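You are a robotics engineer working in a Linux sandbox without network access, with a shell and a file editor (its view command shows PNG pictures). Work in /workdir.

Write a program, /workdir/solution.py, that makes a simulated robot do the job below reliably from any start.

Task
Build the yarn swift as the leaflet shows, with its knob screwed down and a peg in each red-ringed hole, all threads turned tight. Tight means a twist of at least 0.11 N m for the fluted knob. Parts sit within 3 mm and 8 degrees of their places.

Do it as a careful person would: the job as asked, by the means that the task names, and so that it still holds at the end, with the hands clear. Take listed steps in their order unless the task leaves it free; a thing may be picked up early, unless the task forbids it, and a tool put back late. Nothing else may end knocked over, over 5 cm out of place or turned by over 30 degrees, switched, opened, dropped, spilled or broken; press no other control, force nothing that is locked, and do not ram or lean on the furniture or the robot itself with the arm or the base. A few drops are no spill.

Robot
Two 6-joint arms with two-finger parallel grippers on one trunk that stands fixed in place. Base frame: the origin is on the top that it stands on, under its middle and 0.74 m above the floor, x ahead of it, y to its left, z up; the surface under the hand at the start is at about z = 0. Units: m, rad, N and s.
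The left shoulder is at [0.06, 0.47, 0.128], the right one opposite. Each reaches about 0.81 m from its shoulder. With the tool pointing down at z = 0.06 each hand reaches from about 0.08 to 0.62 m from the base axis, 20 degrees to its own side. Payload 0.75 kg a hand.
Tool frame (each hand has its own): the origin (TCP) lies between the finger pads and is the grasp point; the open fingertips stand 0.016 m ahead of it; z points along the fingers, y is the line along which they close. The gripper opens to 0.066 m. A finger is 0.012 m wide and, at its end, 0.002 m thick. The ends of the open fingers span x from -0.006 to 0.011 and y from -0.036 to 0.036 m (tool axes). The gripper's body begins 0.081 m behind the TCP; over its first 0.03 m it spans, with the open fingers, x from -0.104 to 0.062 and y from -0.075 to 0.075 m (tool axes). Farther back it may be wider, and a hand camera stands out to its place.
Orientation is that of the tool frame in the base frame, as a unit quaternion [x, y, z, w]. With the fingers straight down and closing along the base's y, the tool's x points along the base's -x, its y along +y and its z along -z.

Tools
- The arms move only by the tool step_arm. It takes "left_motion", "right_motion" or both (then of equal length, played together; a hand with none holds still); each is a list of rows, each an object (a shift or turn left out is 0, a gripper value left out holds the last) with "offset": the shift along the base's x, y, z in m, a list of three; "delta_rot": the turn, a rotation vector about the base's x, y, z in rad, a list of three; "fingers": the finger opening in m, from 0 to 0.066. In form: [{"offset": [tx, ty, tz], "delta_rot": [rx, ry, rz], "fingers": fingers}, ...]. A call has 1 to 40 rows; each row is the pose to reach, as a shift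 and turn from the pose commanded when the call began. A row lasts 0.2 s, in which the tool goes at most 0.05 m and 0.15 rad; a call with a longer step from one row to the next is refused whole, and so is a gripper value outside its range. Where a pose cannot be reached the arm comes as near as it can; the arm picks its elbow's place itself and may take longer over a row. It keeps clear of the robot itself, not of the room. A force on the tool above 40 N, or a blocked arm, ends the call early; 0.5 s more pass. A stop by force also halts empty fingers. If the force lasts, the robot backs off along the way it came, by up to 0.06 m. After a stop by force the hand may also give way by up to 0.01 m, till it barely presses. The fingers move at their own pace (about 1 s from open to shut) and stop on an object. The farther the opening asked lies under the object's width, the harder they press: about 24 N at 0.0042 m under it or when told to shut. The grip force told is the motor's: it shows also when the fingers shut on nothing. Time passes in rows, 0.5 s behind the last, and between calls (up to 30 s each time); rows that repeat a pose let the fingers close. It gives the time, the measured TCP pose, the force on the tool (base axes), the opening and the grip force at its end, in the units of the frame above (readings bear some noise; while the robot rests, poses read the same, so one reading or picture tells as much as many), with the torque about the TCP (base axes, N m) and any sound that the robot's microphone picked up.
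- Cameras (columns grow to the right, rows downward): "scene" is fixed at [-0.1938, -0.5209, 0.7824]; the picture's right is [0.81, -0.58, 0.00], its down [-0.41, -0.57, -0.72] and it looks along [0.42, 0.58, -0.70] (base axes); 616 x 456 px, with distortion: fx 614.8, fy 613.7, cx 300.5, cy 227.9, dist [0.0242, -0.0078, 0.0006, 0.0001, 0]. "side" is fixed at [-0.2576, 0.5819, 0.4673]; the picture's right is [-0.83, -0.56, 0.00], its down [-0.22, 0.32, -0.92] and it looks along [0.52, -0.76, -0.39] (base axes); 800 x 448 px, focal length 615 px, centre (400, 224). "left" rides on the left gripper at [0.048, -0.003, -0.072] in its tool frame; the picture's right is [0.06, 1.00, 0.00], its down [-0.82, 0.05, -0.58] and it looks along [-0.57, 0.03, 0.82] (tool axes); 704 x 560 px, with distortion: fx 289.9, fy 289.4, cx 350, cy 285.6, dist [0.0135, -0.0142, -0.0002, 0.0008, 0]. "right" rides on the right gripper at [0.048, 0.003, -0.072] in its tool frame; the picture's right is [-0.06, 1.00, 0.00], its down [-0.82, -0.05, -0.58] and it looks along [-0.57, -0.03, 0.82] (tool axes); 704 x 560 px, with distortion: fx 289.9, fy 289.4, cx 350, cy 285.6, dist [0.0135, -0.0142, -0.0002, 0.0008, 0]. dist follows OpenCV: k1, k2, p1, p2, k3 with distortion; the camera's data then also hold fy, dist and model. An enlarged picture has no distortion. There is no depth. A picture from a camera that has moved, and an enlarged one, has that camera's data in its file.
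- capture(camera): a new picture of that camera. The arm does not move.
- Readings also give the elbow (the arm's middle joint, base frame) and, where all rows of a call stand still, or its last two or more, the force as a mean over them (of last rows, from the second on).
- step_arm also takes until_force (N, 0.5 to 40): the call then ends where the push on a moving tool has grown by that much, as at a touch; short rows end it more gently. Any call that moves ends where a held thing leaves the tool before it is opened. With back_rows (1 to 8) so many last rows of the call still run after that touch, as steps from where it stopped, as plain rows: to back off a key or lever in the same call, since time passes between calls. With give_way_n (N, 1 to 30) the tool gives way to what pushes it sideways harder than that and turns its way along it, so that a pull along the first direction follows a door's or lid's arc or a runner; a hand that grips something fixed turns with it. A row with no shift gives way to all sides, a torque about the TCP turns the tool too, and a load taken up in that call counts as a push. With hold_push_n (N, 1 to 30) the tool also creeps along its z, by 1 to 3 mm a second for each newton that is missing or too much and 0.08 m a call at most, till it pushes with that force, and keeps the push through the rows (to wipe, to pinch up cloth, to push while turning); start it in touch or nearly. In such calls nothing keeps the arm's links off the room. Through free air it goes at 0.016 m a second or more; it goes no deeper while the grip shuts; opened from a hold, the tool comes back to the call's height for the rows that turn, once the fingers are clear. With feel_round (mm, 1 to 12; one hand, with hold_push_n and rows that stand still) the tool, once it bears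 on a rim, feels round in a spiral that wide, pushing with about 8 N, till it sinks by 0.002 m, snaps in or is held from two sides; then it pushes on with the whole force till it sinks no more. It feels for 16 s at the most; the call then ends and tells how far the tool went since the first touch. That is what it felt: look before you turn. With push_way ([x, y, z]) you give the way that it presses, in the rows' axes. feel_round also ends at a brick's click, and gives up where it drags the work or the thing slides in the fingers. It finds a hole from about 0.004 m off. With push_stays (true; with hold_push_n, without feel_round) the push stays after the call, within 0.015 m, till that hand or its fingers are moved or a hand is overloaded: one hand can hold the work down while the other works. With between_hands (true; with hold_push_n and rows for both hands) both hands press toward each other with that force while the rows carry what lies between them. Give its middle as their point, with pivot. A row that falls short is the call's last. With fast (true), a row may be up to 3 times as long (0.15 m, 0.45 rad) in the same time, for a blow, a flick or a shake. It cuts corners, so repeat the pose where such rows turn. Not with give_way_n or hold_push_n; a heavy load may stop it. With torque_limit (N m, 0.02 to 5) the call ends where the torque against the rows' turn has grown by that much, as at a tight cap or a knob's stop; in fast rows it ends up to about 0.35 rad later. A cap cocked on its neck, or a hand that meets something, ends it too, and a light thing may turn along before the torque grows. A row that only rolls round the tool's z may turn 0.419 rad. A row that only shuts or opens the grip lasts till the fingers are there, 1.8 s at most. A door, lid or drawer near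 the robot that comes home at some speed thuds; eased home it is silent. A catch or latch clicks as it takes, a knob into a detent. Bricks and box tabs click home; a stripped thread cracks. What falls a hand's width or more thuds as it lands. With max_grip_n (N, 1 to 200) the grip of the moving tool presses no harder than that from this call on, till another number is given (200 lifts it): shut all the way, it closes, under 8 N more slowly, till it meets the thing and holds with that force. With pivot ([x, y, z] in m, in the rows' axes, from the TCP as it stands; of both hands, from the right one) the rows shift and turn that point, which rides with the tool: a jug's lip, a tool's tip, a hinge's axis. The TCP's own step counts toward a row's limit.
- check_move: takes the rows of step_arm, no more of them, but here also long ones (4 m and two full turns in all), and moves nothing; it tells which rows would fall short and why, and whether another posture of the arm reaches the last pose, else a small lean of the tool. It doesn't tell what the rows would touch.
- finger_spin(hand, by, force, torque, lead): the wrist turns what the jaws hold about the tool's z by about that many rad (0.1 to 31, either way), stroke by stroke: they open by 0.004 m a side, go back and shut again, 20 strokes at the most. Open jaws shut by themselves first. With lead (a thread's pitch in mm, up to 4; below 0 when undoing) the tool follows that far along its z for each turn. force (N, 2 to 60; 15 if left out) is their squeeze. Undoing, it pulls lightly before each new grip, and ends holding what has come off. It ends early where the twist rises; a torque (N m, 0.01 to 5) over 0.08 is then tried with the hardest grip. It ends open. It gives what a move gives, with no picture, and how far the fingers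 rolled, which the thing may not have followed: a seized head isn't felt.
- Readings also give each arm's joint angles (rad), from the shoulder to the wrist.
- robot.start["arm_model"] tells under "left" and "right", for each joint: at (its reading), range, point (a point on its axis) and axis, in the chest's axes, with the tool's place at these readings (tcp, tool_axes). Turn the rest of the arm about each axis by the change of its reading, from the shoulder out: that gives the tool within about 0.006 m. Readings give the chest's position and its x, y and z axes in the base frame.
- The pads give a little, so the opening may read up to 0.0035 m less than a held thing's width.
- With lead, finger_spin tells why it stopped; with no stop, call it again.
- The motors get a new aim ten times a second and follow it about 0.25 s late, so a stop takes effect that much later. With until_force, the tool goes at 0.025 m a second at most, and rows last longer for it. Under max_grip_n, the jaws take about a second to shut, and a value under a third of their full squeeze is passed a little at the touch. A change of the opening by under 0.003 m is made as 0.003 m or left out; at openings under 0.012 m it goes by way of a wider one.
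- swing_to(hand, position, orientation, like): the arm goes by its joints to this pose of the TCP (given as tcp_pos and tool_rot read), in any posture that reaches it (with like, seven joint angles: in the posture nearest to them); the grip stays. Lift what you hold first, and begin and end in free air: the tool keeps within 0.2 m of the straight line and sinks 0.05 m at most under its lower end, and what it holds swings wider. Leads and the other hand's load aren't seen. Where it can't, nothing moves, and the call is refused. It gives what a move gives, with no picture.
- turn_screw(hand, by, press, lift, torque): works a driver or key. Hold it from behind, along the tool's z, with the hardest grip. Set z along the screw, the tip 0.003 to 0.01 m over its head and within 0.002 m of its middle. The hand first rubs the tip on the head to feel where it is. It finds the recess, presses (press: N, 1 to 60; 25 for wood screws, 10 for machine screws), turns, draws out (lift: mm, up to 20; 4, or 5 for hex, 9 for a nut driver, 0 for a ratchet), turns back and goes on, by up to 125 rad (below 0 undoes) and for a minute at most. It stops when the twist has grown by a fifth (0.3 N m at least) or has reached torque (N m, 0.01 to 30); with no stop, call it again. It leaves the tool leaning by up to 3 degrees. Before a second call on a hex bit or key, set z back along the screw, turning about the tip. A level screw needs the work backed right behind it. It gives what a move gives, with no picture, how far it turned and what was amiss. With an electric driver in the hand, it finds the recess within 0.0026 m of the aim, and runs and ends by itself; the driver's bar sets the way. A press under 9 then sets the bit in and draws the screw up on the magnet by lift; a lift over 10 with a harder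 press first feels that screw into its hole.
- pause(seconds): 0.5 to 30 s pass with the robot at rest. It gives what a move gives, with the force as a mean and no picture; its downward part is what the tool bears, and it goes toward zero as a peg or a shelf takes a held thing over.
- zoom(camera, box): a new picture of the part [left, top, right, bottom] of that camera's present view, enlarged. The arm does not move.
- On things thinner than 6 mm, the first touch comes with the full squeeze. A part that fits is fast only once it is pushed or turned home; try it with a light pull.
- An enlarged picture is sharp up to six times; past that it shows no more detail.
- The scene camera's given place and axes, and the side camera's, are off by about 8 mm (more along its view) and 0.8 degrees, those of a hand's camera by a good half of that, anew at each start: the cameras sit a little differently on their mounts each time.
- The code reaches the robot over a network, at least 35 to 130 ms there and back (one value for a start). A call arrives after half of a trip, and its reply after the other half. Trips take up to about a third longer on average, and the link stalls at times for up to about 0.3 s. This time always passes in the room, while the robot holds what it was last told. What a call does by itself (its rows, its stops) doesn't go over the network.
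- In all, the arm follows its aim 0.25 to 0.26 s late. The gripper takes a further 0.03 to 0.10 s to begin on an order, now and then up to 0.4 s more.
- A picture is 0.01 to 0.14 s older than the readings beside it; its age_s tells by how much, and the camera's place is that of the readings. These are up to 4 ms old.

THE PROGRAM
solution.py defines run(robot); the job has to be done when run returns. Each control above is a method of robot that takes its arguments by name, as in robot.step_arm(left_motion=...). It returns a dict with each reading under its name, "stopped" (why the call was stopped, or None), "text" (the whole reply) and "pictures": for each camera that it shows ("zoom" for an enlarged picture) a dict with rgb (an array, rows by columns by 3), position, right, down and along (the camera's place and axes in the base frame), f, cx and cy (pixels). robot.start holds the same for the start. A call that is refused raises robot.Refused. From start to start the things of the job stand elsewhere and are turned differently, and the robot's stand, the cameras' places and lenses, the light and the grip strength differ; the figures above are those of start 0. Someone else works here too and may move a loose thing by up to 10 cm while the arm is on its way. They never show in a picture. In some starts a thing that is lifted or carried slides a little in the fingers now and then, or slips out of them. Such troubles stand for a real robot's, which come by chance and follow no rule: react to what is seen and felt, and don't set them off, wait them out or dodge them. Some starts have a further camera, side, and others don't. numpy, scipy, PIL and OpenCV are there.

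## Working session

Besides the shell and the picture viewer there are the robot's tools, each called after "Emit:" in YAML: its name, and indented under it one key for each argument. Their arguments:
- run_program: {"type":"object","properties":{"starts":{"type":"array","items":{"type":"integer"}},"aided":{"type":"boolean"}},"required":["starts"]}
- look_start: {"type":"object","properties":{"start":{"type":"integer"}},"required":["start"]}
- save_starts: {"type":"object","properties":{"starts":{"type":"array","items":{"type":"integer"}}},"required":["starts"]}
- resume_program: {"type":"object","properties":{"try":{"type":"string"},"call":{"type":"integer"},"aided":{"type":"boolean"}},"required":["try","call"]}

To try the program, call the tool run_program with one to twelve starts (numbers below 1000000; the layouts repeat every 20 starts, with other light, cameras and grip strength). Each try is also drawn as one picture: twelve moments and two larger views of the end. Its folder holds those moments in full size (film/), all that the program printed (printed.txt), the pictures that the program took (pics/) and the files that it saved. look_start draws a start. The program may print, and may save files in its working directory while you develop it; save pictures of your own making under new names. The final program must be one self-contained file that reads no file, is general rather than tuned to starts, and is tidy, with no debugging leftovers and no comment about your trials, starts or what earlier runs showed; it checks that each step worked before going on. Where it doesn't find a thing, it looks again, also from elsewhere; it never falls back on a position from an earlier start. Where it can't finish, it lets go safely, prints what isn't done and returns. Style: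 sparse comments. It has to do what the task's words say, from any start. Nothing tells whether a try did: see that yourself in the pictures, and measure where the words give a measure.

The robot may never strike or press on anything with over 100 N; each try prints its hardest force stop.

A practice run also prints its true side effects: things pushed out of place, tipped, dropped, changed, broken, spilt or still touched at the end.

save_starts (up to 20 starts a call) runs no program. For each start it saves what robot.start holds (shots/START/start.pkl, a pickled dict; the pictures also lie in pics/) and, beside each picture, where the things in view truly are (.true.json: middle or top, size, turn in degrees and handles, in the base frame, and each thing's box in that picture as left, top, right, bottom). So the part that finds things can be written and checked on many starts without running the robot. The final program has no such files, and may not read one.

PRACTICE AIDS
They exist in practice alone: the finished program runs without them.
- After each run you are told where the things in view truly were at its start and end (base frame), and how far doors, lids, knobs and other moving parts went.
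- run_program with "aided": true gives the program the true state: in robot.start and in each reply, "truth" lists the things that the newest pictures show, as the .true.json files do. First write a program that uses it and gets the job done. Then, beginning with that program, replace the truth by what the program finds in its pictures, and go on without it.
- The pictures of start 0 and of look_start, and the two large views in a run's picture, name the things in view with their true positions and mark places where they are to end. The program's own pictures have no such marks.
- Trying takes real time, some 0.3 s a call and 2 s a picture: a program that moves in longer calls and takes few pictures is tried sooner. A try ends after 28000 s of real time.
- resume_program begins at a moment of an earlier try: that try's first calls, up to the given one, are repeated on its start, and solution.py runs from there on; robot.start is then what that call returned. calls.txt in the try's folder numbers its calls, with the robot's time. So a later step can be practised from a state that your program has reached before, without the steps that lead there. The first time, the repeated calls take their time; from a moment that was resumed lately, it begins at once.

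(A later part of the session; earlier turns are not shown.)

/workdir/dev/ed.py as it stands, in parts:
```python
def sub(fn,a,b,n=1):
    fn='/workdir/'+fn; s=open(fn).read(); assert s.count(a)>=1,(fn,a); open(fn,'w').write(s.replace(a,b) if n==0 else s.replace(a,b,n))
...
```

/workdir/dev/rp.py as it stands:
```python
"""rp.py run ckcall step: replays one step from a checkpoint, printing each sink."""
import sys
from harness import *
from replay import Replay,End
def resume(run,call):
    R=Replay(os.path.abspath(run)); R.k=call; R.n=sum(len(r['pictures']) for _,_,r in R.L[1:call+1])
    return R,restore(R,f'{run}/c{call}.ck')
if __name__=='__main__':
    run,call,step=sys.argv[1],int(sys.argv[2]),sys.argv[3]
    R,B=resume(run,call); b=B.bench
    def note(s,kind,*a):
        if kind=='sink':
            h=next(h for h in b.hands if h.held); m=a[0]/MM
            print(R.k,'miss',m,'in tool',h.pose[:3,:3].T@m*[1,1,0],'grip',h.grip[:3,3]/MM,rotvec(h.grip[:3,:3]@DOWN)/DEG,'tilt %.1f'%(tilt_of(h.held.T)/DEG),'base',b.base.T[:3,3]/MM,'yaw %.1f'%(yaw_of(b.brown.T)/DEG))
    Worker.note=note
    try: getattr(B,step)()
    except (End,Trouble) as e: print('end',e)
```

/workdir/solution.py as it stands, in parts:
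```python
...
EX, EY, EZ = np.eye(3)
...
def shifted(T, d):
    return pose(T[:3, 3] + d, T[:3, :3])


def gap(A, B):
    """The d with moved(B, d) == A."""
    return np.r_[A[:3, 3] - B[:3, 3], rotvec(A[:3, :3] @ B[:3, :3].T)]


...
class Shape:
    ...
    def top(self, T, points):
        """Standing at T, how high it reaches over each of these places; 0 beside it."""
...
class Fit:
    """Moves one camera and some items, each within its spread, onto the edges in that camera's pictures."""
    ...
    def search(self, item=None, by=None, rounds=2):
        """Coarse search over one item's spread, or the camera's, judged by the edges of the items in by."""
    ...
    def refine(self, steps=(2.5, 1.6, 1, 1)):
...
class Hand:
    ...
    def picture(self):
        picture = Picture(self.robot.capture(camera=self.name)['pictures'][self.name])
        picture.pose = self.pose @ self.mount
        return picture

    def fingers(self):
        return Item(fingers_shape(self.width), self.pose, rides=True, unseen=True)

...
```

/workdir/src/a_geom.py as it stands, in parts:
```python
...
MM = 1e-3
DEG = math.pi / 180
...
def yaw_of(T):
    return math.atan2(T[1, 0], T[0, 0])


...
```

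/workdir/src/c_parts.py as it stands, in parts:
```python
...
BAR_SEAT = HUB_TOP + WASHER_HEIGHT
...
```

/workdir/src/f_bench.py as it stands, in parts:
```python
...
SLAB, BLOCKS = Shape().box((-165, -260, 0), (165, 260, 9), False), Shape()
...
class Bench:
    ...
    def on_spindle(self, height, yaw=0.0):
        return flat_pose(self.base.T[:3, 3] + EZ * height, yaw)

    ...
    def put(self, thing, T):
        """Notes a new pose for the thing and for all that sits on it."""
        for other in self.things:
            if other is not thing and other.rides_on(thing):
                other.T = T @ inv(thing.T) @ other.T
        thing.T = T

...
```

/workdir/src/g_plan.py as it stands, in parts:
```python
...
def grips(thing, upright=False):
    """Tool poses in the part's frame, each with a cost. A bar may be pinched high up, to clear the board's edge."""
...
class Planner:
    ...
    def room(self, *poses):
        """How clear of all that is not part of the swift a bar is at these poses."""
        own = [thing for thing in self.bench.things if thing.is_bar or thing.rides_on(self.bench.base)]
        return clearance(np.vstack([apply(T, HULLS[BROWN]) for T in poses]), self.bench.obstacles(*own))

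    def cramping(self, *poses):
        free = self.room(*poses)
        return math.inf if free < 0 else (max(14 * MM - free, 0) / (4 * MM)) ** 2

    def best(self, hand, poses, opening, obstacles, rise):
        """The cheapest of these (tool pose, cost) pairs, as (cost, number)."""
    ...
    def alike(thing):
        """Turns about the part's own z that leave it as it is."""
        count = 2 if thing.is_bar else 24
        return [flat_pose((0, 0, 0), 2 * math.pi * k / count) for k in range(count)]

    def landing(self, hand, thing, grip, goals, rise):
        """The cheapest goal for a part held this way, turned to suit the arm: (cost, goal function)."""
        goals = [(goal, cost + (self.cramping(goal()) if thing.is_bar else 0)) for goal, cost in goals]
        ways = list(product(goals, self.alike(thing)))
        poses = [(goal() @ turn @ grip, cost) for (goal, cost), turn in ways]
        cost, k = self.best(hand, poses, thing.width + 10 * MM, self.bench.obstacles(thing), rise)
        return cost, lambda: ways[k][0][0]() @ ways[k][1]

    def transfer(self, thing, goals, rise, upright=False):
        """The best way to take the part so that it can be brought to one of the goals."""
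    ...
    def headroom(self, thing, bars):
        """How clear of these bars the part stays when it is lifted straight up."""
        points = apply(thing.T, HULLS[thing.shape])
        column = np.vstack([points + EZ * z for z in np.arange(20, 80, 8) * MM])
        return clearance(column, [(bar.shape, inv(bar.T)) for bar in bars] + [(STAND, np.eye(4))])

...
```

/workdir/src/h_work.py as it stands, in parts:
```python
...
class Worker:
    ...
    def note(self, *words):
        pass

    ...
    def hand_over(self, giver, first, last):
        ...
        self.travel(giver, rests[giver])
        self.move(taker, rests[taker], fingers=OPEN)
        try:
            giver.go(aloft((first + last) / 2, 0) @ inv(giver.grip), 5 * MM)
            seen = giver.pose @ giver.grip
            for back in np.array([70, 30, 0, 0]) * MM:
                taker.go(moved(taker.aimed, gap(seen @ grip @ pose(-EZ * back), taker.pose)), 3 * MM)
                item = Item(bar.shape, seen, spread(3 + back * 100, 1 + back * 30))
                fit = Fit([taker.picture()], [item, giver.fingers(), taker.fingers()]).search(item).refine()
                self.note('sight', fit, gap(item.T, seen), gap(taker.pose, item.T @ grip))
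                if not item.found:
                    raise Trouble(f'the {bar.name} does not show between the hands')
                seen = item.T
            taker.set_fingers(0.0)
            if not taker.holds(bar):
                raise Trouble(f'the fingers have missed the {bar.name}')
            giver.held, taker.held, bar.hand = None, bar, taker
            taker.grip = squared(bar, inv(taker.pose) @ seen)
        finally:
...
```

```bash
cd /workdir; cat src/i_find.py; ls runs/064_start173 | head -40
```

```text
from h_work import *

# ---------------------------------------------------------------- finding the parts

# How a thing may rest: the height of its outline from above, the yaws worth trying, and its pose.
Attitude = namedtuple('Attitude', 'face yaws T', defaults=((0,), np.eye(4)))
TUMBLED = [Attitude(face * MM, np.arange(0, 180, 1.5), rolled_bar(EZ * face * MM / 2, k * 90 * DEG))
           for k, face in enumerate((16, 26, 16))]
ATTITUDES = {BOARD: [Attitude(8.7 * MM, range(-30, 31))], BASE: [Attitude(23 * MM)],
             WASHER: [Attitude(8 * MM)], KNOB: [Attitude(18 * MM)],
             BROWN: TUMBLED, PALE: TUMBLED,
             PEG: [Attitude(9 * MM, range(0, 360, 6), ON_ITS_SIDE), Attitude(98 * MM)]}
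SHAFT = np.outer(np.arange(30, 90, 6), EZ * MM)
Guess = namedtuple('Guess', 'T mate weight loose', defaults=(None, 1.0, None))


class Overhead:
    """A picture redrawn from straight above, true to scale for what lies at one height."""
    CELL, RIM = 2 * MM, 160

    def __init__(self, picture, height):
        x, y = np.meshgrid(np.arange(-0.02, 0.62, self.CELL), np.arange(-0.56, 0.56, self.CELL))
        self.places = np.dstack([x, y, np.full_like(x, height)])
        uv = picture.project(self.places)
        self.rgb, self.seen = picture.sample(uv), picture.inside(uv)

    def matches(self, thing, attitude):
        """Level poses, the likeliest first, at which the thing's outline and colour show."""
        spacing = {BOARD: 16, BASE: 9}.get(thing.shape, 5) * MM
        points, tangents, _ = thing.shape.edges(apply(inv(attitude.T), EZ), spacing)
        points, tangents = apply(attitude.T, points), tangents @ attitude.T[:3, :3].T
        keep = (np.abs(points[:, 2] - attitude.face) < 5.5 * MM) & (np.abs(tangents[:, 2]) < 0.5)
        points, tangents, inner = points[keep], tangents[keep], face_points(thing, attitude)
        maps = np.concatenate([soften(edge_channels(self.rgb), 3), [thing.tinted(self.rgb) - 0.5]]) * self.seen
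        maps = np.pad(maps.astype(np.float32), ((0, 0), (self.RIM, self.RIM), (self.RIM, self.RIM)))
        rows, columns = self.seen.shape
        best, best_yaw = np.full((rows, columns), -1.0, np.float32), np.zeros((rows, columns))
        for yaw in np.array(attitude.yaws) * DEG:
            R, score = rot(EZ * yaw), np.zeros((rows, columns), np.float32)
            ways = direction_of(*np.cross(EZ, tangents @ R.T)[:, :2].T)
            by_colour, by_edges = (inner, [8] * len(inner), 0.3 * len(points) / len(inner)), (points, ways, 1)
            for places, channels, weight in (by_colour, by_edges):
                for channel, (i, j, _) in zip(channels, np.round(places @ R.T / self.CELL).astype(int) + self.RIM):
                    score += maps[channel, j:j + rows, i:i + columns]
                score *= weight
            best_yaw[score > best] = yaw
            best = np.maximum(best, score)
        peaks = np.argwhere((best == ndimage.maximum_filter(best, 9)) & (best > 0.15 * len(points)))
        return [flat_pose(self.places[j, i], best_yaw[j, i]) for j, i in sorted(peaks, key=lambda at: -best[tuple(at)])]


def face_points(thing, attitude):
    """Some points spread over the side of the thing that shows from above."""
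    points = lattice((-240, -240, 0), (240, 240, 0), 6)
    points[:, 2] = thing.shape.top(attitude.T, points)
    points = points[np.abs(points[:, 2] - attitude.face) < 9 * MM - 2 * MM * (thing.shape is not PEG)]
    return points[np.random.default_rng(0).permutation(len(points))[:40]]


class Finder(Worker):
    def __init__(self, robot):
        super().__init__(robot)
        self.wary, self.surveyed = True, False

    def find_board(self, picture, camera_loose):
        bench = self.bench
        for match in Overhead(picture, FELT_Z).matches(bench.board, *ATTITUDES[BOARD])[:3]:
            picture.pose = picture.given
            board = Item(BOARD, shifted(match, -EZ * FELT_Z), spread((15, 15, 0), (0, 0, 2)))
            pegs = [Item(PEG, board.T @ pose(p), parent=board) for p in HOLDERS]
            fit = Fit([picture], [board, *pegs], camera_loose)
            if fit.search(board, [board, *pegs]).search().refine() and board.found:
                for thing, item in zip([bench.board] + bench.pegs, fit.items):
                    thing.T, thing.lost = item.T, False
                return

    def resting(self, thing, T, under_cross=False):
        """How the thing comes to lie if it is let down from T."""
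        bench, points = self.bench, HULLS[thing.shape] @ T[:3, :3].T
        under = [(other.shape, other.T) for other in bench.things[1:6]
                 if other.known and not other.hand and not (under_cross and other.on)]
        ground = np.max([shape.top(at, points + T[:3, 3]) for shape, at in [(SLAB, bench.board.T)] + under], axis=0)
        plane = np.c_[np.ones(len(points)), points[:, :2], -points[:, :2]]
        z, *slope = linprog(plane.mean(0) + 1e-3, -plane, points[:, 2] - ground, bounds=[(-1, 1)] + [(0, 0.4)] * 4).x
        return pose([*T[:2, 3], z], rot_between(unit([*np.subtract(slope[:2], slope[2:]), 1]), EZ) @ T[:3, :3])

    def seats(self, thing):
        """Where a part may sit in the swift as built so far, or in a holder: (pose, what it is built onto)."""
        bench = self.bench
        if thing.shape is PEG:
            seats = [(bench.board.T @ pose(p), None) for p in HOLDERS]
            for bar, along, end in product(bench.mounted, (RING_AT, *OTHER_HOLES), (-1, 1)):
                seats += [(bench.hole(bar, along * end), bar if along == RING_AT else None)] * bar.known
            return seats
        if not bench.base.known:
            return []
        if thing is bench.washer:
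            return [(bench.on_spindle(HUB_TOP), bench.base)]
        if thing is bench.brown and bench.washer.on:
            return [(bench.on_spindle(BAR_SEAT, k * 18 * DEG), bench.base) for k in range(20)]
        if thing is bench.pale and bench.brown.on and bench.brown.known:
            return [(bench.on_spindle(BAR_SEAT, yaw_of(bench.brown.T) + math.pi / 2), bench.brown)]
        if thing is bench.knob and bench.pale.on:
            return [(bench.on_spindle(KNOB_SEAT + 6 * MM), bench.base)]
        return []

    def strays(self, thing, attitude, picture):
        """Poses, loose on the board or the table, that the picture suggests."""
        eye, poses = picture.pose[:3, 3], []
        for match in Overhead(picture, FELT_Z + attitude.face).matches(thing, attitude)[:40]:
            for under_cross in (False, True)[:1 + bool(self.bench.mounted)]:
                seen, ground = match[:3, 3], FELT_Z
                for _ in range(2):
                    at = shifted(match, (eye - seen) * (ground - FELT_Z) / (eye[2] - seen[2]))
                    T = self.resting(thing, at @ attitude.T, under_cross)
                    ground = (T @ inv(attitude.T))[2, 3]
                free = clearance(apply(T, EZ * thing.height / 2)[None], self.bench.obstacles(thing))
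                is_new = all(norm(gap(T, P)) > MM for P in poses)
                if is_new and ground < 0.07 and free > min(thing.height, thing.width) / 4:
                    poses.append(T)
        return poses[:16 if attitude.T is ON_ITS_SIDE else 8]

    def guesses(self, thing, picture):
        """A lost part may sit in a seat, stick in the one that it was last seen at, or lie about."""
        bench, last = self.bench, thing.T
        taken = [other.T[:3, 3] for other in bench.pegs if other.known and thing.shape is PEG]
        guesses = [Guess(T, mate) for T, mate in self.seats(thing) if all(norm(T[:3, 3] - p) > 0.01 for p in taken)]
        if thing.on and thing.is_bar:
            return guesses
        lean = 12 if thing.shape is PEG else 4
        for T, mate, *_ in guesses[:] if last is not None else []:
            if norm(gap(T, last)[:2]) < 30 * MM and abs(wrap(yaw_of(T) - yaw_of(last))) * thing.is_bar < 10 * DEG:
                guesses.append(Guess(T, mate, 0.9, spread((1.5, 1.5, 11), (lean, lean, 6 * thing.is_bar))))
        usual = ATTITUDES[thing.shape][0]
        if thing is bench.base and bench.washer.on:
            return [Guess(T, None, 1.25) for T in [last] + self.strays(thing, usual, picture)]
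        for attitude in ATTITUDES[thing.shape][:3 if thing.fell else 1 if last is None or thing.is_bar else 2]:
            for T in self.strays(thing, attitude, picture):
                doubtful = thing.shape is PEG or thing.is_bar or T[2, 3] > FELT_Z + 6 * MM
                weight = 1.0 if not doubtful else 0.8 if self.wary else 0.95
                guesses.append(Guess(T, None, weight))
                if quarters(attitude.T) == 1:
                    guesses.append(Guess(T @ pose(EZ * thing.height, DOWN), None, weight))
        return guesses

    def judge(self, thing, guess, picture, hand):
        """Fits the thing, and what sits on it, from this guess on: (merit, pose, mate)."""
        was, thing.on, thing.lost = thing.on, guess.mate, False
        with self.bench.supposing(thing, guess.T):
            items = self.bench.items(hand)
            item = items[thing]
            item.loose = thing.play(wide=True) if guess.loose is None else guess.loose
        thing.on, thing.lost = was, True
        own = [other for other in items.values() if item in other.lineage]
        for other in items.values():
            other.unseen = other not in own
        fit = Fit([picture], [*items.values()] + ([hand.fingers()] if hand else []))
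        fit.search(item, own).refine()
        if item.shown < 26 or not (guess.mate or self.resembles(thing, item, fit)):
            return 0.0, None, None
        merit = sum(other.support * other.shown for other in own) / (sum(other.shown for other in own) + 8)
        seated = guess.loose is None or abs(item.T[2, 3] - guess.T[2, 3]) < thing.slack and tilt_of(item.T) < 6 * DEG
        doubt = 0 if thing.is_bar and quarters(item.T) else 0.7
        weight = guess.weight * (1 if guess.mate or self.marked(thing, item, fit) else doubt)
        return merit * weight, item.T, guess.mate if seated else None

    @staticmethod
    def colours(item, points, fit):
        """The colours at those of the item's points that show."""
        picture, points = fit.pictures[0], apply(item.T, points)
        keep = picture.inside(picture.project(points))
        for other in fit.items:
            if other is not item:
                keep &= ~other.shape.hides(apply(inv(other.T), points), apply(inv(other.T), fit.camera[:3, 3]))
        return picture.sample(picture.project(points)[None])[0][keep]

    def notched(self, bar, fit):
        """Whether a bar has its notch in the ringed face; None if that does not show."""
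        picture, strengths, k, brown = fit.pictures[0], [], quarters(bar.T), bar.shape is BROWN
        low, high = [((-10, 15.8), (10, 15.8)), ((13, 2 + 8 * brown), (13, 6 + 8 * brown)), ((-10, 0.2), (10, 0.2))][k]
        for x in (-13.6, 13.6):
            edge = lattice((x, *low), (x, *high), 3.5)
            if len(self.colours(bar, edge, fit)) < len(edge):
                return None
            uv = picture.project(apply(bar.T, edge))
            du, dv = unit(uv[-1] - uv[0])
            offset, strength, _ = picture.find_edges(uv, np.tile([-dv, du], (len(uv), 1)), 1)
            strengths.append(np.median(strength * (np.abs(offset) < 2)))
        if k == 1:
            return brown if min(strengths) > 0.5 else None
        return (max(strengths) > 0.55) != (k == 2)

    def face(self, thing, item, fit):
        attitude = ATTITUDES[thing.shape][quarters(item.T) * thing.is_bar]
        points = SHAFT if thing.shape is PEG else apply(inv(attitude.T), face_points(thing, attitude))
        return self.colours(item, points, fit)

    def resembles(self, thing, item, fit):
        """Judged by colour; but glare pales the brown bar, so the notch tells the bars apart wherever it shows."""
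        brown, pale, rgb = self.bench.brown, self.bench.pale, self.face(thing, item, fit)
        notched = self.notched(item, fit) if thing.is_bar else None
        if notched is None:
            return thing.tinted(rgb).sum() > len(rgb) / 2
        return notched == (thing is brown) and (brown.tinted(rgb) | pale.tinted(rgb)).sum() > len(rgb) / 2

    def marked(self, thing, item, fit):
        """What tells a part from a mere strip of wood: a bar's red rings and its middle, a lying peg's ends."""
        if thing.is_bar:
            redness, k = lambda rgb: rgb @ [1, -2, 1] / (rgb.sum(1) + 1), quarters(item.T)
            red = max(np.median(redness(self.face(thing, item, fit))), 0) + 0.06
            ring = np.array([heading(n * 30 * DEG) * 8 * MM + EZ * BAR_HEIGHT * (k < 2) for n in range(12)])
            rings = [self.colours(item, ring + end * RING_AT, fit) for end in (-EX, EX)]
            ringed = any(np.sum(redness(rgb) > red) > 4 for rgb in rings)
            return (k == 1 or ringed == (k == 0)) and self.notched(item, fit) is not None
        if thing.shape is PEG and tilt_of(item.T) > 50 * DEG:
            shaft = self.face(thing, item, fit)
            beyond = [self.colours(item, np.outer(z, EZ * MM), fit) for z in ((-12, -18), (119, 125))]
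            return all(norm(rgb.mean(0) - shaft.mean(0)) > 0.2 * norm(shaft.mean(0)) for rgb in beyond if len(rgb))
        return True

    def seek(self, picture, hand=None):
        """Looks for the lost things in a picture whose camera has been fitted; returns those found."""
        bench, found = self.bench, set()
        for thing in bench.things[1:]:
            if thing.lost:
                verdicts = [self.judge(thing, guess, picture, hand) for guess in self.guesses(thing, picture)]
                merit, T, mate = max(verdicts, key=lambda verdict: verdict[0], default=(0.0, None, None))
                self.note('seek', thing, merit, T, hand)
                if merit > 0.7 or merit > 0.5 and not (thing.is_bar and quarters(T)):
                    bench.put(thing, T)
                    thing.lost, thing.on = False, mate
                    found.add(thing)
        return found

    def glance(self):
        """Takes hints from the fixed cameras."""
        bench, loose = self.bench, spread(10, 0.9)
        for camera, data in self.robot.start['pictures'].items():
            if camera in ('left', 'right') or not any(thing.lost for thing in bench.things):
                continue
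            if bench.board.lost:
                self.find_board(Picture(self.robot.capture(camera=camera)['pictures'][camera]), loose)
            if bench.board.known:
                whole = Picture(data)
                uv = whole.project(apply(bench.board.T, lattice((-240, -400, 0), (200, 400, 60), 800)))
                box = np.clip([uv.min(0), uv.max(0)], 0, [whole.width, whole.height]).astype(int)
                picture = Picture(self.robot.zoom(camera=camera, box=box.ravel().tolist())['pictures']['zoom'])
                Fit([picture], list(bench.items().values()), loose).search().refine()
                self.seek(picture)

    def view(self, spot, hands):
        """Brings a hand's camera over this spot, and returns that hand; None if neither gets there."""
        turns = [(rot(EZ * yaw * DEG) @ rot(-EY * tilt * DEG) @ DOWN, (tilt / 20) ** 2 + (yaw / 90) ** 2)
                 for yaw in range(-90, 91, 30) for tilt in (0, 15, 30)]
        poses = [(pose([*spot[:2], 0] - R[:, 2] * 0.21, R), cost) for R, cost in turns]
        ways = [(*self.planner.best(hand, poses, OPEN, self.bench.obstacles(), 0.0), hand) for hand in hands]
        cost, k, hand = min(ways, key=lambda way: way[0] + 5 * bool(way[2].held))
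        if cost == math.inf:
            return None
        self.travel(hand, poses[k][0])
        return hand

    def survey(self, hand):
        """Looks with this hand from where it is; returns the things that it makes sure of."""
        bench = self.bench
        items = bench.look(hand)
        if not bench.anchored:
            return set()
        sure = set()
        for thing, item in items.items():
            if thing.hand or thing is bench.board:
                continue
            unlike = not item.found or thing.is_bar and not self.resembles(thing, item, bench.fit)
            built = thing.on or thing is bench.base and bench.washer.on
            if item.missing or unlike and item.shown > 35 and not built:
                bench.lose(thing)
            elif not unlike or item.found and built:
                sure.add(thing)
        return sure | self.seek(bench.picture, hand)

    def look_over(self):
        sure = set()
        for hand, (x, y) in product(self.bench.hands, ((0.02, 0.19), (-0.03, 0.06))):
            if self.view(apply(self.bench.board.T, [x, y * hand.side, 0]), [hand]):
                sure |= self.survey(hand)
        return sure

    def first_survey(self):
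        """Finds the board, and lets each hand learn its true pose over it."""
        bench = self.bench
        self.glance()
        for hand in bench.hands:
            hand.glide(self.parked(hand))
        self.glance()
        for hand in bench.hands:
            if bench.board.lost:
                hand.glide(pose([0.24, 0.15 * hand.side, 0.27], DOWN))
                self.find_board(Picture(self.robot.capture(camera=hand.name)['pictures'][hand.name]), spread(6, 3))
                hand.glide(self.parked(hand))
        if bench.board.lost:
            raise Trouble('the board is nowhere to be seen')
        sure = self.look_over()
        for _ in range(3):
            bench.recentre()
        self.surveyed = True
        return sure

    def locate(self):
        """Looks, from more and more places, till a hand's camera has shown each thing that was lost."""
        bench, self.wary = self.bench, True
        wanted = {thing for thing in bench.things[1:] if thing.lost}
        if not self.surveyed:
            wanted -= self.first_survey()
        elif wanted:
            for hand in bench.hands:
                if not self.is_parked(hand):
                    wanted -= self.survey(hand)
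            if wanted:
                for hand in bench.hands:
                    self.park(hand)
                self.glance()
        raster = list(apply(bench.board.T, lattice((-150, -300, 0), (110, 300, 0), 150)))
        visited = []
        while True:
            wanted |= {thing for thing in bench.things if thing.lost}
            if not wanted:
                return
            hints = [thing.T[:3, 3] for thing in bench.things if thing in wanted and thing.T is not None]
            spots = hints + sorted(raster, key=lambda spot: norm(spot - (hints or [bench.board.T[:3, 3]])[0]))
            spots = [spot for spot in spots if all(norm((spot - old)[:2]) > 0.04 for old in visited)]
            if spots:
                visited.append(spots[0])
                hand = self.view(spots[0], bench.hands)
                wanted -= self.survey(hand) if hand else set()
            elif self.wary:
                self.wary, visited = False, []
            else:
                raise Trouble('not found: ' + ', '.join(thing.name for thing in wanted))
c120.ck
c18.ck
c247.ck
c285.ck
c319.ck
c346.ck
c47.ck
c76.ck
c79.ck
c94.ck
calls.txt
film
film.png
log.pkl
look001.jpg
look002.jpg
look003.jpg
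look004.jpg
look005.jpg
look006.jpg
look007.jpg
look008.jpg
look009.jpg
look010.jpg
look011.jpg
look012.jpg
look013.jpg
look014.jpg
look015.jpg
look016.jpg
look017.jpg
look018.jpg
look019.jpg
look020.jpg
look021.jpg
look022.jpg
look023.jpg
look024.jpg
look025.jpg
look026.jpg
```

```bash
cd /workdir; cat src/f_bench.py; cat src/c_parts.py
```

```text
from e_hand import *

# ---------------------------------------------------------------- what stands where

LEAFLET = Shape().hull([(x, y, z) for x, z in ((173, 0), (330, 270), (400, 270), (400, 0)) for y in (-290, 290)])
LEAFLET.box((350, -900, 0), (500, 900, 900), False)
STAND = Shape().lathe([(48, 0), (48, 85)]).box((-400, -30, 0), (25, 30, 700), False)
STAND.box((-60, 375, 0), (155, 565, 25), False).box((-60, -565, 0), (155, -375, 25), False)
STAND.box((0, 410, 0), (120, 530, 170), False).box((0, -530, 0), (120, -410, 170), False)
TABLE = Shape().box((-900, -900, -100), (900, 900, 0), False)
SLAB, BLOCKS = Shape().box((-165, -260, 0), (165, 260, 9), False), Shape()
BLOCKS.solids = BOARD.solids[1:]


class Thing:
    """A part of the kit. Once it is built in, it sits on another one."""

    def __init__(self, name, shape, height, width, tint):
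        """width: where it is gripped; tint: the ranges of green/red and blue/green."""
        self.name, self.shape, self.height, self.width = name, shape, height, width * MM
        self.tint = np.array(tint)
        self.T, self.lost, self.on, self.hand, self.fell = None, True, None, None, False

    def tinted(self, rgb):
        ratios = (rgb[..., 1:] + 1) / (rgb[..., :2] + 1)
        return np.all((ratios > self.tint[:, 0]) & (ratios < self.tint[:, 1]), axis=-1)

    @property
    def known(self):
        return not self.lost and (self.on is None or self.on.known)

    @property
    def lying(self):
        return tilt_of(self.T) > 50 * DEG

    @property
    def is_bar(self):
        return self.shape in (BROWN, PALE)

    @property
    def slack(self):
        """How high over its place it may seem to be when it is home."""
        return (6 if self.shape in (PEG, KNOB) else 2.5) * MM

    def rides_on(self, other):
        return self is other or self.on is not None and self.on.rides_on(other)

    def play(self, wide=False):
        """How far it may be from where it was last seen."""
        k = 4 if wide else 1
        if self.hand:
            tool = self.hand.pose
            return spread((2.5 * k, 0.6, 2 * k), (1.5, 3 * k, 1.5 * k), tool, apply(tool, TIP) - self.T[:3, 3])
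        if self.shape is BOARD:
            return None
        if self.on and self.is_bar:
            return spread((0.3, 0.3, 0.5), (0.7, 0.7, 2 * k if self.shape is BROWN else 0.5))
        if self.on:
            return spread((0.3, 0.3, 0.7 * k), (0.7, 0.7, 0))
        if self.is_bar:
            return spread((2 * k, 2 * k, 0.7 * k), (2 * k, 0.3 * k, k), rot(EZ * yaw_of(self.T)))
        if tilt_of(self.T) > 6 * DEG:
            return spread((2 * k, 2 * k, 0.7 * k), 1.5 * k, lever=self.T[:3, 2] * self.height / 2)
        if self.shape is PEG:
            return spread((0.8 * k, 0.8 * k, 0.1), (1, 1, 0))
        return spread((2 * k, 2 * k, 0.1), 0)


class Bench:
    def __init__(self, robot):
        self.robot = robot
        self.hands = [Hand(robot, 'left'), Hand(robot, 'right')]
        self.board = Thing('board', BOARD, FELT_Z, 330, ((1.03, 1.7), (0.6, 0.96)))
        self.base = Thing('base', BASE, SPINDLE_TOP, 8, ((0.5, 0.92), (0.55, 1.0)))
        self.washer = Thing('washer', WASHER, WASHER_HEIGHT, 30, ((0.55, 1.0), (0.1, 0.6)))
        self.brown = Thing('brown bar', BROWN, BAR_HEIGHT, 26, ((0.45, 0.745), (0.5, 0.92)))
        self.pale = Thing('pale bar', PALE, BAR_HEIGHT, 26, ((0.7, 1.03), (0.6, 0.98)))
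        self.knob = Thing('knob', KNOB, KNOB_HEIGHT, 35, ((0.5, 0.9), (0.6, 0.97)))
        self.pegs = [Thing('peg', PEG, PEG_HEIGHT, 14, ((0.62, 1.08), (0.55, 1.1))) for _ in range(4)]
        self.things = [self.board, self.base, self.brown, self.pale, self.washer, self.knob] + self.pegs
        self.picture, self.fit, self.anchored = None, None, False

    @property
    def mounted(self):
        return [bar for bar in (self.brown, self.pale) if bar.on]

    def on_spindle(self, height, yaw=0.0):
        return flat_pose(self.base.T[:3, 3] + EZ * height, yaw)

    @staticmethod
    def hole(bar, along):
        return flat_pose(apply(bar.T, [along, 0, BAR_HEIGHT - STUB]))

    def put(self, thing, T):
        """Notes a new pose for the thing and for all that sits on it."""
        for other in self.things:
            if other is not thing and other.rides_on(thing):
                other.T = T @ inv(thing.T) @ other.T
        thing.T = T

    @contextmanager
    def supposing(self, thing, T):
        was = [other.T for other in self.things]
        self.put(thing, T)
        try:
            yield
        finally:
            for other, old in zip(self.things, was):
                other.T = old

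    def lose(self, thing):
        """A built-in part that has gone from its place tells that the cross has turned, or the base has moved."""
        if thing is self.washer and self.mounted:
            thing = self.base
        if thing.is_bar and thing.on:
            thing = self.brown
        thing.lost = True
        if thing is self.base and self.mounted:
            self.brown.lost = True

    def recentre(self):
        """Shifts the map so that the robot stands at its origin, as both hands have found it."""
        offset = np.mean([hand.offsets[6:] for hand in self.hands], axis=0) * [1, 1, 0, 0, 0, 1]
        back = inv(moved(np.eye(4), offset))
        for thing in self.things:
            if thing.T is not None:
                thing.T = back @ thing.T
        for hand in self.hands:
            hand.offsets[6:] -= offset
            hand.sightings = [(q, back @ T, covariance) for q, T, covariance in hand.sightings]
            hand.refit()

    def items(self, hand=None):
        items = {thing: Item(thing.shape, thing.T, thing.play(), rides=thing.hand is not None)
                 for thing in self.things if thing.known and thing.hand in (None, hand)}
        for thing, item in items.items():
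            item.parent = items.get(thing.on)
        return items

    @staticmethod
    def in_fingers(hand, picture, loose):
        """Fits the held part: it is where it was, unless the picture clearly shows it elsewhere."""
        picture.pose, hand.held.T = hand.pose @ hand.mount, hand.pose @ hand.grip
        stays = Item(hand.held.shape, hand.held.T, hand.held.play(), rides=True)
        slid = Item(hand.held.shape, hand.held.T, stays.loose if loose is None else loose, rides=True)
        Fit([picture], [stays, hand.fingers()]).refine((1.3, 1, 1))
        Fit([picture], [slid, hand.fingers()]).search(slid).refine()
        item = slid if slid.support > stays.support + 0.08 else stays
        if item.found:
            hand.grip = inv(hand.pose) @ item.T
        hand.held.T = hand.pose @ hand.grip
        return item

    def fitted(self, hand, picture, focus, loose, lead=(), singly=()):
        """Seeks the camera by the things in lead, or by all, then the focus and the things in singly each by itself."""
        picture.pose = hand.pose @ hand.mount
        items = self.items(hand)
        if hand.held:
            items[hand.held] = Item(hand.held.shape, hand.held.T, rides=True, unseen=True)
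        standing = [thing for thing in items if not thing.hand]
        if loose is not None and focus in standing:
            items[focus].loose = loose
        fit = Fit([picture], [*items.values(), hand.fingers()], hand.camera_spread())
        fit.search(by=[items[thing] for thing in lead or standing if loose is None or thing is not focus])
        for thing in standing:
            if thing is focus or thing in singly:
                fit.search(items[thing])
        return fit.refine(), items

    def look(self, hand, focus=None, loose=None, picture=None):
        """Fits the hand's picture: corrects the hand's pose, its hold and the things in view."""
        self.picture = picture = picture or hand.picture()
        held = hand.held and self.in_fingers(hand, picture, loose if focus is hand.held else None)
        fit, items = self.fitted(hand, picture, focus, loose)
        seen = [thing for thing, item in items.items() if item.shown > 25 and (loose is None or thing is not focus)]
        if fit.support < 0.87 and len(seen) > 1:
            lead = max(seen, key=lambda thing: items[thing].shown * (3 if thing is focus else 1))
            singly = [thing for thing in seen if not thing.on and thing not in (lead, self.board)]
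            second = self.fitted(hand, picture, focus, loose, [lead], singly)
            fit, items = second if second[0].support > fit.support + 0.03 else (fit, items)
        picture.pose = fit.camera
        if held:
            items[hand.held].support, items[hand.held].shown = held.support, held.shown
        self.anchored = sum(item.support * item.shown for item in items.values() if item.found and not item.rides) > 50
        if self.anchored:
            tool, lever = fit.camera @ inv(hand.mount), np.eye(6)
            lever[:3, 3:] = np.cross(np.eye(3), tool[:3, 3] - fit.camera[:3, 3]).T
            hand.learn(tool, lever @ fit.camera_covariance() @ lever.T)
            for thing, item in items.items():
                if item.found and not thing.hand:
                    self.put(thing, item.T)
        if hand.held:
            hand.held.T = hand.pose @ hand.grip
        self.fit = fit
        return items

    def obstacles(self, *but):
        found = [(thing.shape, inv(thing.T)) for thing in self.things[1:]
                 if thing.known and not thing.hand and thing not in but]
        return found + [(BLOCKS, inv(self.board.T)), (LEAFLET, inv(self.board.T)), (STAND, np.eye(4))]

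    def ground(self):
        return [(SLAB, inv(self.board.T)), (TABLE, np.eye(4))]

    def spin(self, angle):
        """The turn about the spindle."""
        return self.base.T @ flat_pose((0, 0, 0), angle) @ inv(self.base.T)
from b_shape import *

# ---------------------------------------------------------------- the kit (origins at the middle of the underside)

FELT_Z = 9 * MM
HUB_TOP, SPINDLE_TOP = 34 * MM, 70 * MM
WASHER_HEIGHT, BAR_HEIGHT, KNOB_HEIGHT, STUB, PEG_HEIGHT = 8 * MM, 16 * MM, 21 * MM, 14 * MM, 104 * MM
RING_AT, OTHER_HOLES = 125 * MM, (95 * MM, 155 * MM)
BAR_SEAT = HUB_TOP + WASHER_HEIGHT
KNOB_SEAT = BAR_SEAT + BAR_HEIGHT
BOARD_REACH = np.array([165, 260]) * MM
HOLDERS = np.array([(x, y, 11) for y in (230, -230) for x in (-55, 35)]) * MM


def base_shape():
    shape = Shape().lathe([(70, 0), (70, 18), (64, 24), (22, 24), (17, 34)])
    shape.lathe([(4, 34), (4, 69), (3, 70)], 2)
    for r, z, density in ((70, 10, 0.5), (70, 18, 1), (64, 24, 1), (22, 24, 1), (17, 34, 1), (3, 70, 2)):
        shape.circle((0, 0, z), r, density)
    return shape


def washer_shape():
    shape = Shape().lathe([(15, 0), (15, 8)])
    return shape.circle((0, 0, 8), 15).circle((0, 0, 0), 15, 0.5).circle((0, 0, 8), 4.5, 2)


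def bar_shape(notch_up):
    notch, top = 13.6, 15.8
    plain, cut = (0.2, top) if notch_up else (top, 0.2)
    shape = Shape().box((-175, -13, 0.2), (-notch, 13, top), False).box((notch, -13, 0.2), (175, 13, top), False)
    shape.box((-20, -13, min(plain, 8)), (20, 13, max(plain, 8)), False)
    side = [(-175, plain), (175, plain), (175, cut), (notch, cut), (notch, 8), (-notch, 8), (-notch, cut), (-175, cut)]
    for (x0, z0), (x1, z1) in zip(side, side[1:] + side[:1]):
        for y in (-13, 13):
            shape.line((x0, y, z0), (x1, y, z1), 0.5 if abs(x1 - x0) > 50 else 1.5)
        shape.line((x0, -13, z0), (x0, 13, z0), 1.5)
    shape.circle((0, 0, 8), 4.6, 2).circle((0, 0, plain), 4.6, 2)
    for end in (-1, 1):
        for x, z, r in ((95, top, 4.9), (155, top, 4.9), (125, 16.3, 10.4), (125, 16.3, 5.75),
                        (95, 0.2, 4.9), (125, 0.2, 4.9), (155, 0.2, 4.9)):
            shape.circle((end * x, 0, z), r, 1.5)
    return shape


def knob_shape():
    shape = Shape().lathe([(12, 0), (17, 4), (17, 14)], 0.5).lathe([(16.5, 14), (16.5, 16.6), (14.9, 19.2)], 0.5)
    return shape.circle((0, 0, 19.2), 14.9, 1.2).circle((0, 0, 16.6), 16.5).circle((0, 0, 4), 17, 0.8)


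def peg_shape():
    shape = Shape().lathe([(4.3, 0), (4.3, 14)])
    shape.lathe([(9.5, 14), (9.5, 17.3), (7, 21.5), (7, 89), (9, 94), (9, 99), (5, 104)])
    for z, r, density in ((104, 5, 1), (99, 9, 0.5), (94, 9, 0.5), (17.3, 9.5, 0.7), (14, 9.5, 0.7)):
        shape.circle((0, 0, z), r, density)
    return shape


def board_shape():
    shape = Shape().box((-165, -260, 0), (165, 260, 8), False)
    shape.outline([(x, y, 8.7) for x, y in Shape.corners((-161, -256), (161, 256))], 0.5)
    for x, y, _ in HOLDERS / MM:
        shape.box((x - 14.9, y - 14.9, 9), (x + 14.9, y + 14.9, 24.9))
    return shape


def fingers_shape(opening):
    """In the tool's frame."""
    shape = Shape()
    for side in (-1, 1):
        at = lambda x, y, z: (x + 3, side * (y + opening / 2 / MM - 0.15), z)
        shape.line(at(5.1, 0, 16), at(-5.1, 0, 16), 3)
        shape.line(at(5.1, 1.1, 16), at(13.2, 19.4, -24)).line(at(-5.1, 0, 16), at(-19.4, 4.1, -24))
        shape.hull([at(*p) for p in ((5.1, 0, 16), (-5.1, 0, 16), (5.1, 1.1, 16), (-5.1, 1.1, 16), (13.2, 19.4, -24),
                                     (13.2, 4.1, -24), (-19.4, 4.1, -24), (-19.4, 19.4, -24))])
        shape.hull([at(x, y, z) for x, z in ((9, -24), (-20, -24), (20, -40), (-28, -42), (24, -56), (-24, -75))
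                    for y in (4, 30)])
    return shape


BASE, WASHER, KNOB, PEG, BOARD = base_shape(), washer_shape(), knob_shape(), peg_shape(), board_shape()
BROWN, PALE = bar_shape(True), bar_shape(False)
```

```bash
cd /workdir/dev; cat > /tmp/r13.py <<'E'
from rp import *
for c in (47,76,79,94):
    R,B=resume('../runs/064_start173',c); b=B.bench
    print('ck',c,'base',b.base.T[:3,3]/MM,'pale',b.pale.T[:3,3]/MM,yaw_of(b.pale.T)/DEG,'brown',b.brown.T[:3,3]/MM,yaw_of(b.brown.T)/DEG,'knob',b.knob.T[:3,3]/MM,'board',b.board.T[:3,3]/MM,yaw_of(b.board.T)/DEG,[ (p.T[:2,3]/MM) for p in b.pegs])
    if c>47:
        crossed = lambda: b.on_spindle(BAR_SEAT, yaw_of(b.brown.T) + math.pi / 2)
        pl=B.planner; thing=b.pale
        print(' cramping',pl.cramping(crossed()),pl.room(crossed()),'headroom',pl.headroom(b.pale,[b.brown]))
        print(' transfer',pl.transfer(b.pale,[(crossed,0)],0.037).cost)
        obstacles, starts = b.obstacles(thing), [thing.T @ turn for turn in pl.alike(thing)]
        res=[]
        for grip,cost in grips(thing):
            for hand in b.hands:
                for op in (44,36):
                    t,k=pl.best(hand,[(T@grip,0) for T in starts],op*MM,obstacles,0.05)
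                    if t<math.inf: res.append((round(t+cost,1),hand.name,op,(grip[:3,3]/MM).round(),round(pl.landing(hand,thing,grip,[(crossed,0)],0.037)[0],1)))
        print(len(res)); [print('  ',r) for r in sorted(res,key=lambda r:r[0])[:10]]
E
PYTHONPATH=. python /tmp/r13.py
```

```text
Traceback (most recent call last):
  File "/tmp/r13.py", line 1, in <module>
    from rp import *
  File "/workdir/dev/rp.py", line 3, in <module>
    from harness import *
  File "/workdir/dev/harness.py", line 1, in <module>
    from util import *
  File "/workdir/dev/util.py", line 2, in <module>
    from d_fit import *
  File "/workdir/src/d_fit.py", line 1, in <module>
    from c_parts import *
  File "/workdir/src/c_parts.py", line 1, in <module>
    from b_shape import *
  File "/workdir/src/b_shape.py", line 1, in <module>
    from a_geom import *
  File "/workdir/src/a_geom.py", line 6, in <module>
    import cv2
ModuleNotFoundError: No module named 'cv2'
```

View /workdir/runs/064_start173/film.png

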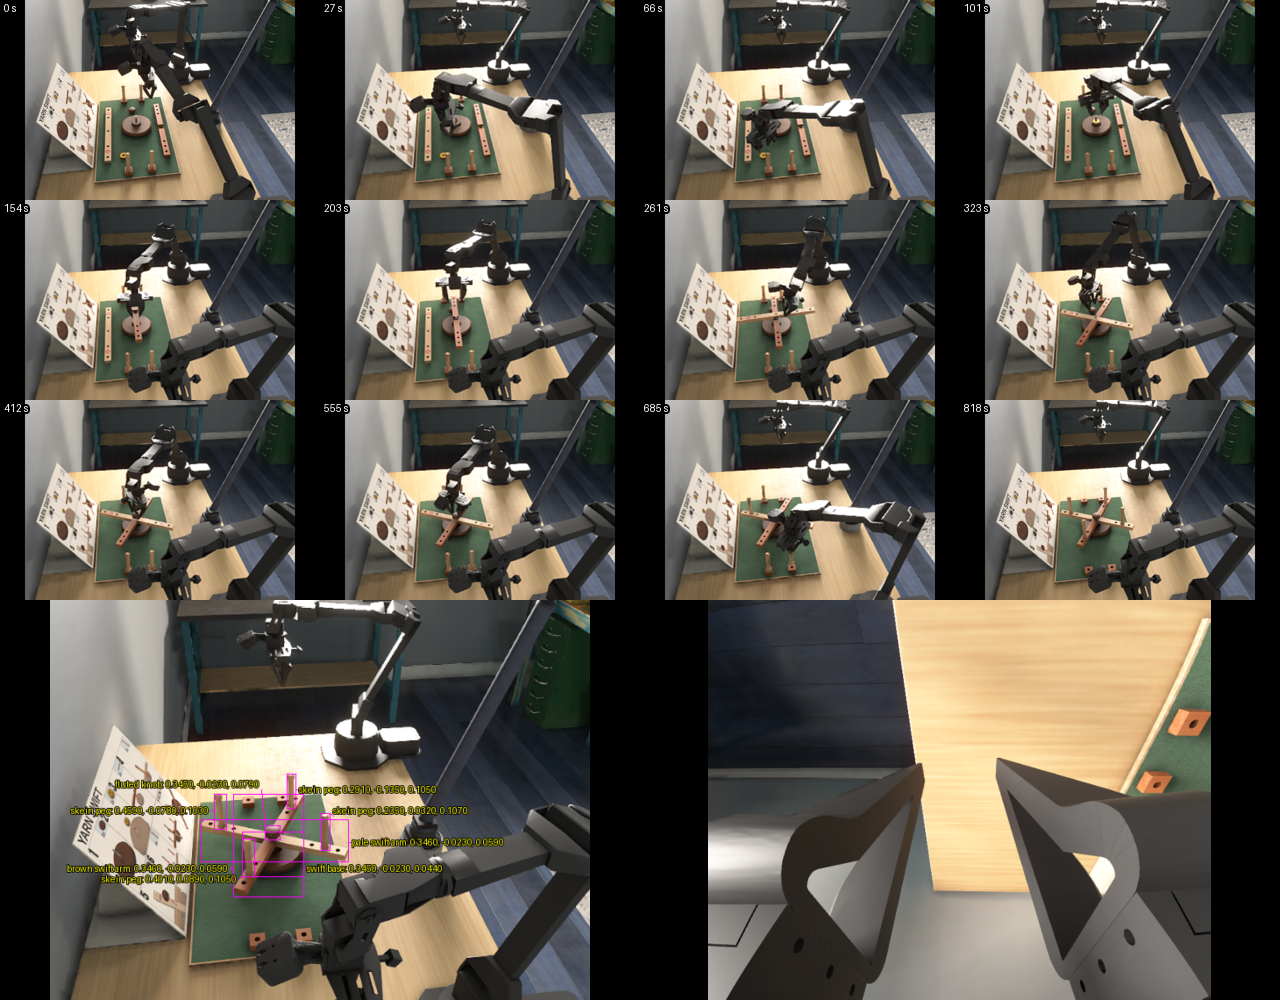

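```bash
cd /workdir/dev; cp /tmp/r13.py r13.py; python r13.py
```

```text
ck 47 base [347.6 -23.9   9. ] pale [477.8  -1.8   7.9] 89.6030197676716 brown [237.1  -0.1   9.5] 89.70322834927794 knob [ 360.2 -145.6    9. ] board [361.6  -0.7   0. ] -0.20920815344931074 [array([307.6, 229.2]), array([397.2, 228.8]), array([ 305.6, -230.5]), array([ 396. , -230.6])]
ck 76 base [347.3 -24.2   9. ] pale [478.6  -1.2   6.8] 89.42005381110596 brown [347.5 -24.3  51.9] 89.89643963075439 knob [ 360.2 -145.6    9. ] board [361.6  -0.7   0. ] -0.20920815344930677 [array([307.1, 229. ]), array([397. , 228.8]), array([ 305.6, -230.5]), array([ 396. , -230.6])]
 cramping 0.0 0.03618415969890565 headroom 0.10299561601186748
 transfer inf
0
ck 79 base [347.3 -24.2   9. ] pale [478.6  -1.2   6.8] 89.42005381110596 brown [347.5 -24.3  51.9] 89.89643963075439 knob [ 360.2 -145.6    9. ] board [361.6  -0.7   0. ] -0.20920815344930677 [array([307.1, 229. ]), array([397. , 228.8]), array([ 305.6, -230.5]), array([ 396. , -230.6])]
 cramping 0.0 0.03618415969890565 headroom 0.10299561601186748
 transfer inf
0
ck 94 base [347.5 -23.7   9. ] pale [476.9  -1.3   9.6] 89.70951496819451 brown [347.9 -23.5  51.3] 89.925672482086 knob [ 360.2 -145.6    9. ] board [361.6  -0.7   0. ] -0.20920815344930543 [array([307.6, 228.9]), array([397. , 228.5]), array([ 305.8, -230.5]), array([ 395.5, -231. ])]
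 cramping 0.0 0.03593885108921696 headroom 0.10176508822067844
 transfer 2.392073791080466
22
   (np.float64(2.1), 'right', 44, array([-39.,   0.,  21.]), np.float64(0.3))
   (np.float64(2.1), 'right', 36, array([-39.,   0.,  21.]), np.float64(0.3))
   (np.float64(2.1), 'right', 44, array([-30.,   0.,  21.]), np.float64(1.5))
   (np.float64(2.1), 'right', 36, array([-30.,   0.,  21.]), np.float64(1.5))
   (np.float64(2.2), 'left', 44, array([-39.,   0.,  21.]), np.float64(0.3))
   (np.float64(2.2), 'left', 36, array([-39.,   0.,  21.]), np.float64(0.3))
   (np.float64(2.2), 'left', 44, array([-30.,   0.,  21.]), np.float64(1.5))
   (np.float64(2.2), 'left', 36, array([-30.,   0.,  21.]), np.float64(1.5))
   (np.float64(2.8), 'right', 44, array([36.,  0., 19.]), np.float64(1.7))
   (np.float64(2.8), 'right', 36, array([36.,  0., 19.]), np.float64(1.7))
```

```bash
cd /workdir; grep -n "def top" -A14 src/b_shape.py; cat dev/ed.py; cat dev/stub.py
```

```text
89:    def top(self, T, points):
90-        """Standing at T, how high it reaches over each of these places; 0 beside it."""
91-        highest = np.zeros(len(points))
92-        for planes in self.solids:
93-            normals = planes[:, :3] @ T[:3, :3].T
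94-            rate = np.where(np.abs(normals[:, 2]) < 1e-9, 1e-9, normals[:, 2])
95-            z = (planes[:, 3] + normals @ T[:3, 3] - points[:, :2] @ normals[:, :2].T) / rate
96-            high, low = np.where(rate > 0, z, np.inf).min(1), np.where(rate < 0, z, -np.inf).max(1)
97-            highest = np.maximum(highest, np.where(high > low, high, 0))
98-        return highest
99-
100-    def distance(self, points):
101-        """A lower bound on each point's distance from the solids."""
102-        return np.min([(points @ s[:, :3].T - s[:, 3]).max(1) for s in self.solids], axis=0)
103-
def sub(fn,a,b,n=1):
    fn='/workdir/'+fn; s=open(fn).read(); assert s.count(a)>=1,(fn,a); open(fn,'w').write(s.replace(a,b) if n==0 else s.replace(a,b,n))
def cut(fn,start,end,new):
    fn='/workdir/'+fn; s=open(fn).read(); a=s.index(start); b=s.index(end,a) if end else len(s); open(fn,'w').write(s[:a]+new+s[b:])
import sys; sys.path[:0]=['/workdir/src','/workdir/dev']
from harness import *
def run(robot): main(robot)
```

```bash
cd /workdir/dev; python - <<'E'
from ed import *
sub('src/f_bench.py',"""                if item.found and not thing.hand:
                    self.put(thing, item.T)
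""","""                if item.found and not thing.hand:
                    sunk = SLAB.top(self.board.T, item.T[None, :3, 3])[0] - item.T[2, 3]
                    self.put(thing, shifted(item.T, EZ * max(sunk, 0) * thing.is_bar))
""")
sub('src/h_work.py',"""                fit = Fit([taker.picture()], [item, giver.fingers(), taker.fingers()]).search(item).refine()
                self.note('sight', fit, gap(item.T, seen), gap(taker.pose, item.T @ grip))
""","""                Fit([taker.picture()], [item, giver.fingers(), taker.fingers()]).search(item).refine()
""")
E
cd ..; cp dev/stub.py solution.py
```

```text
(no output)
```

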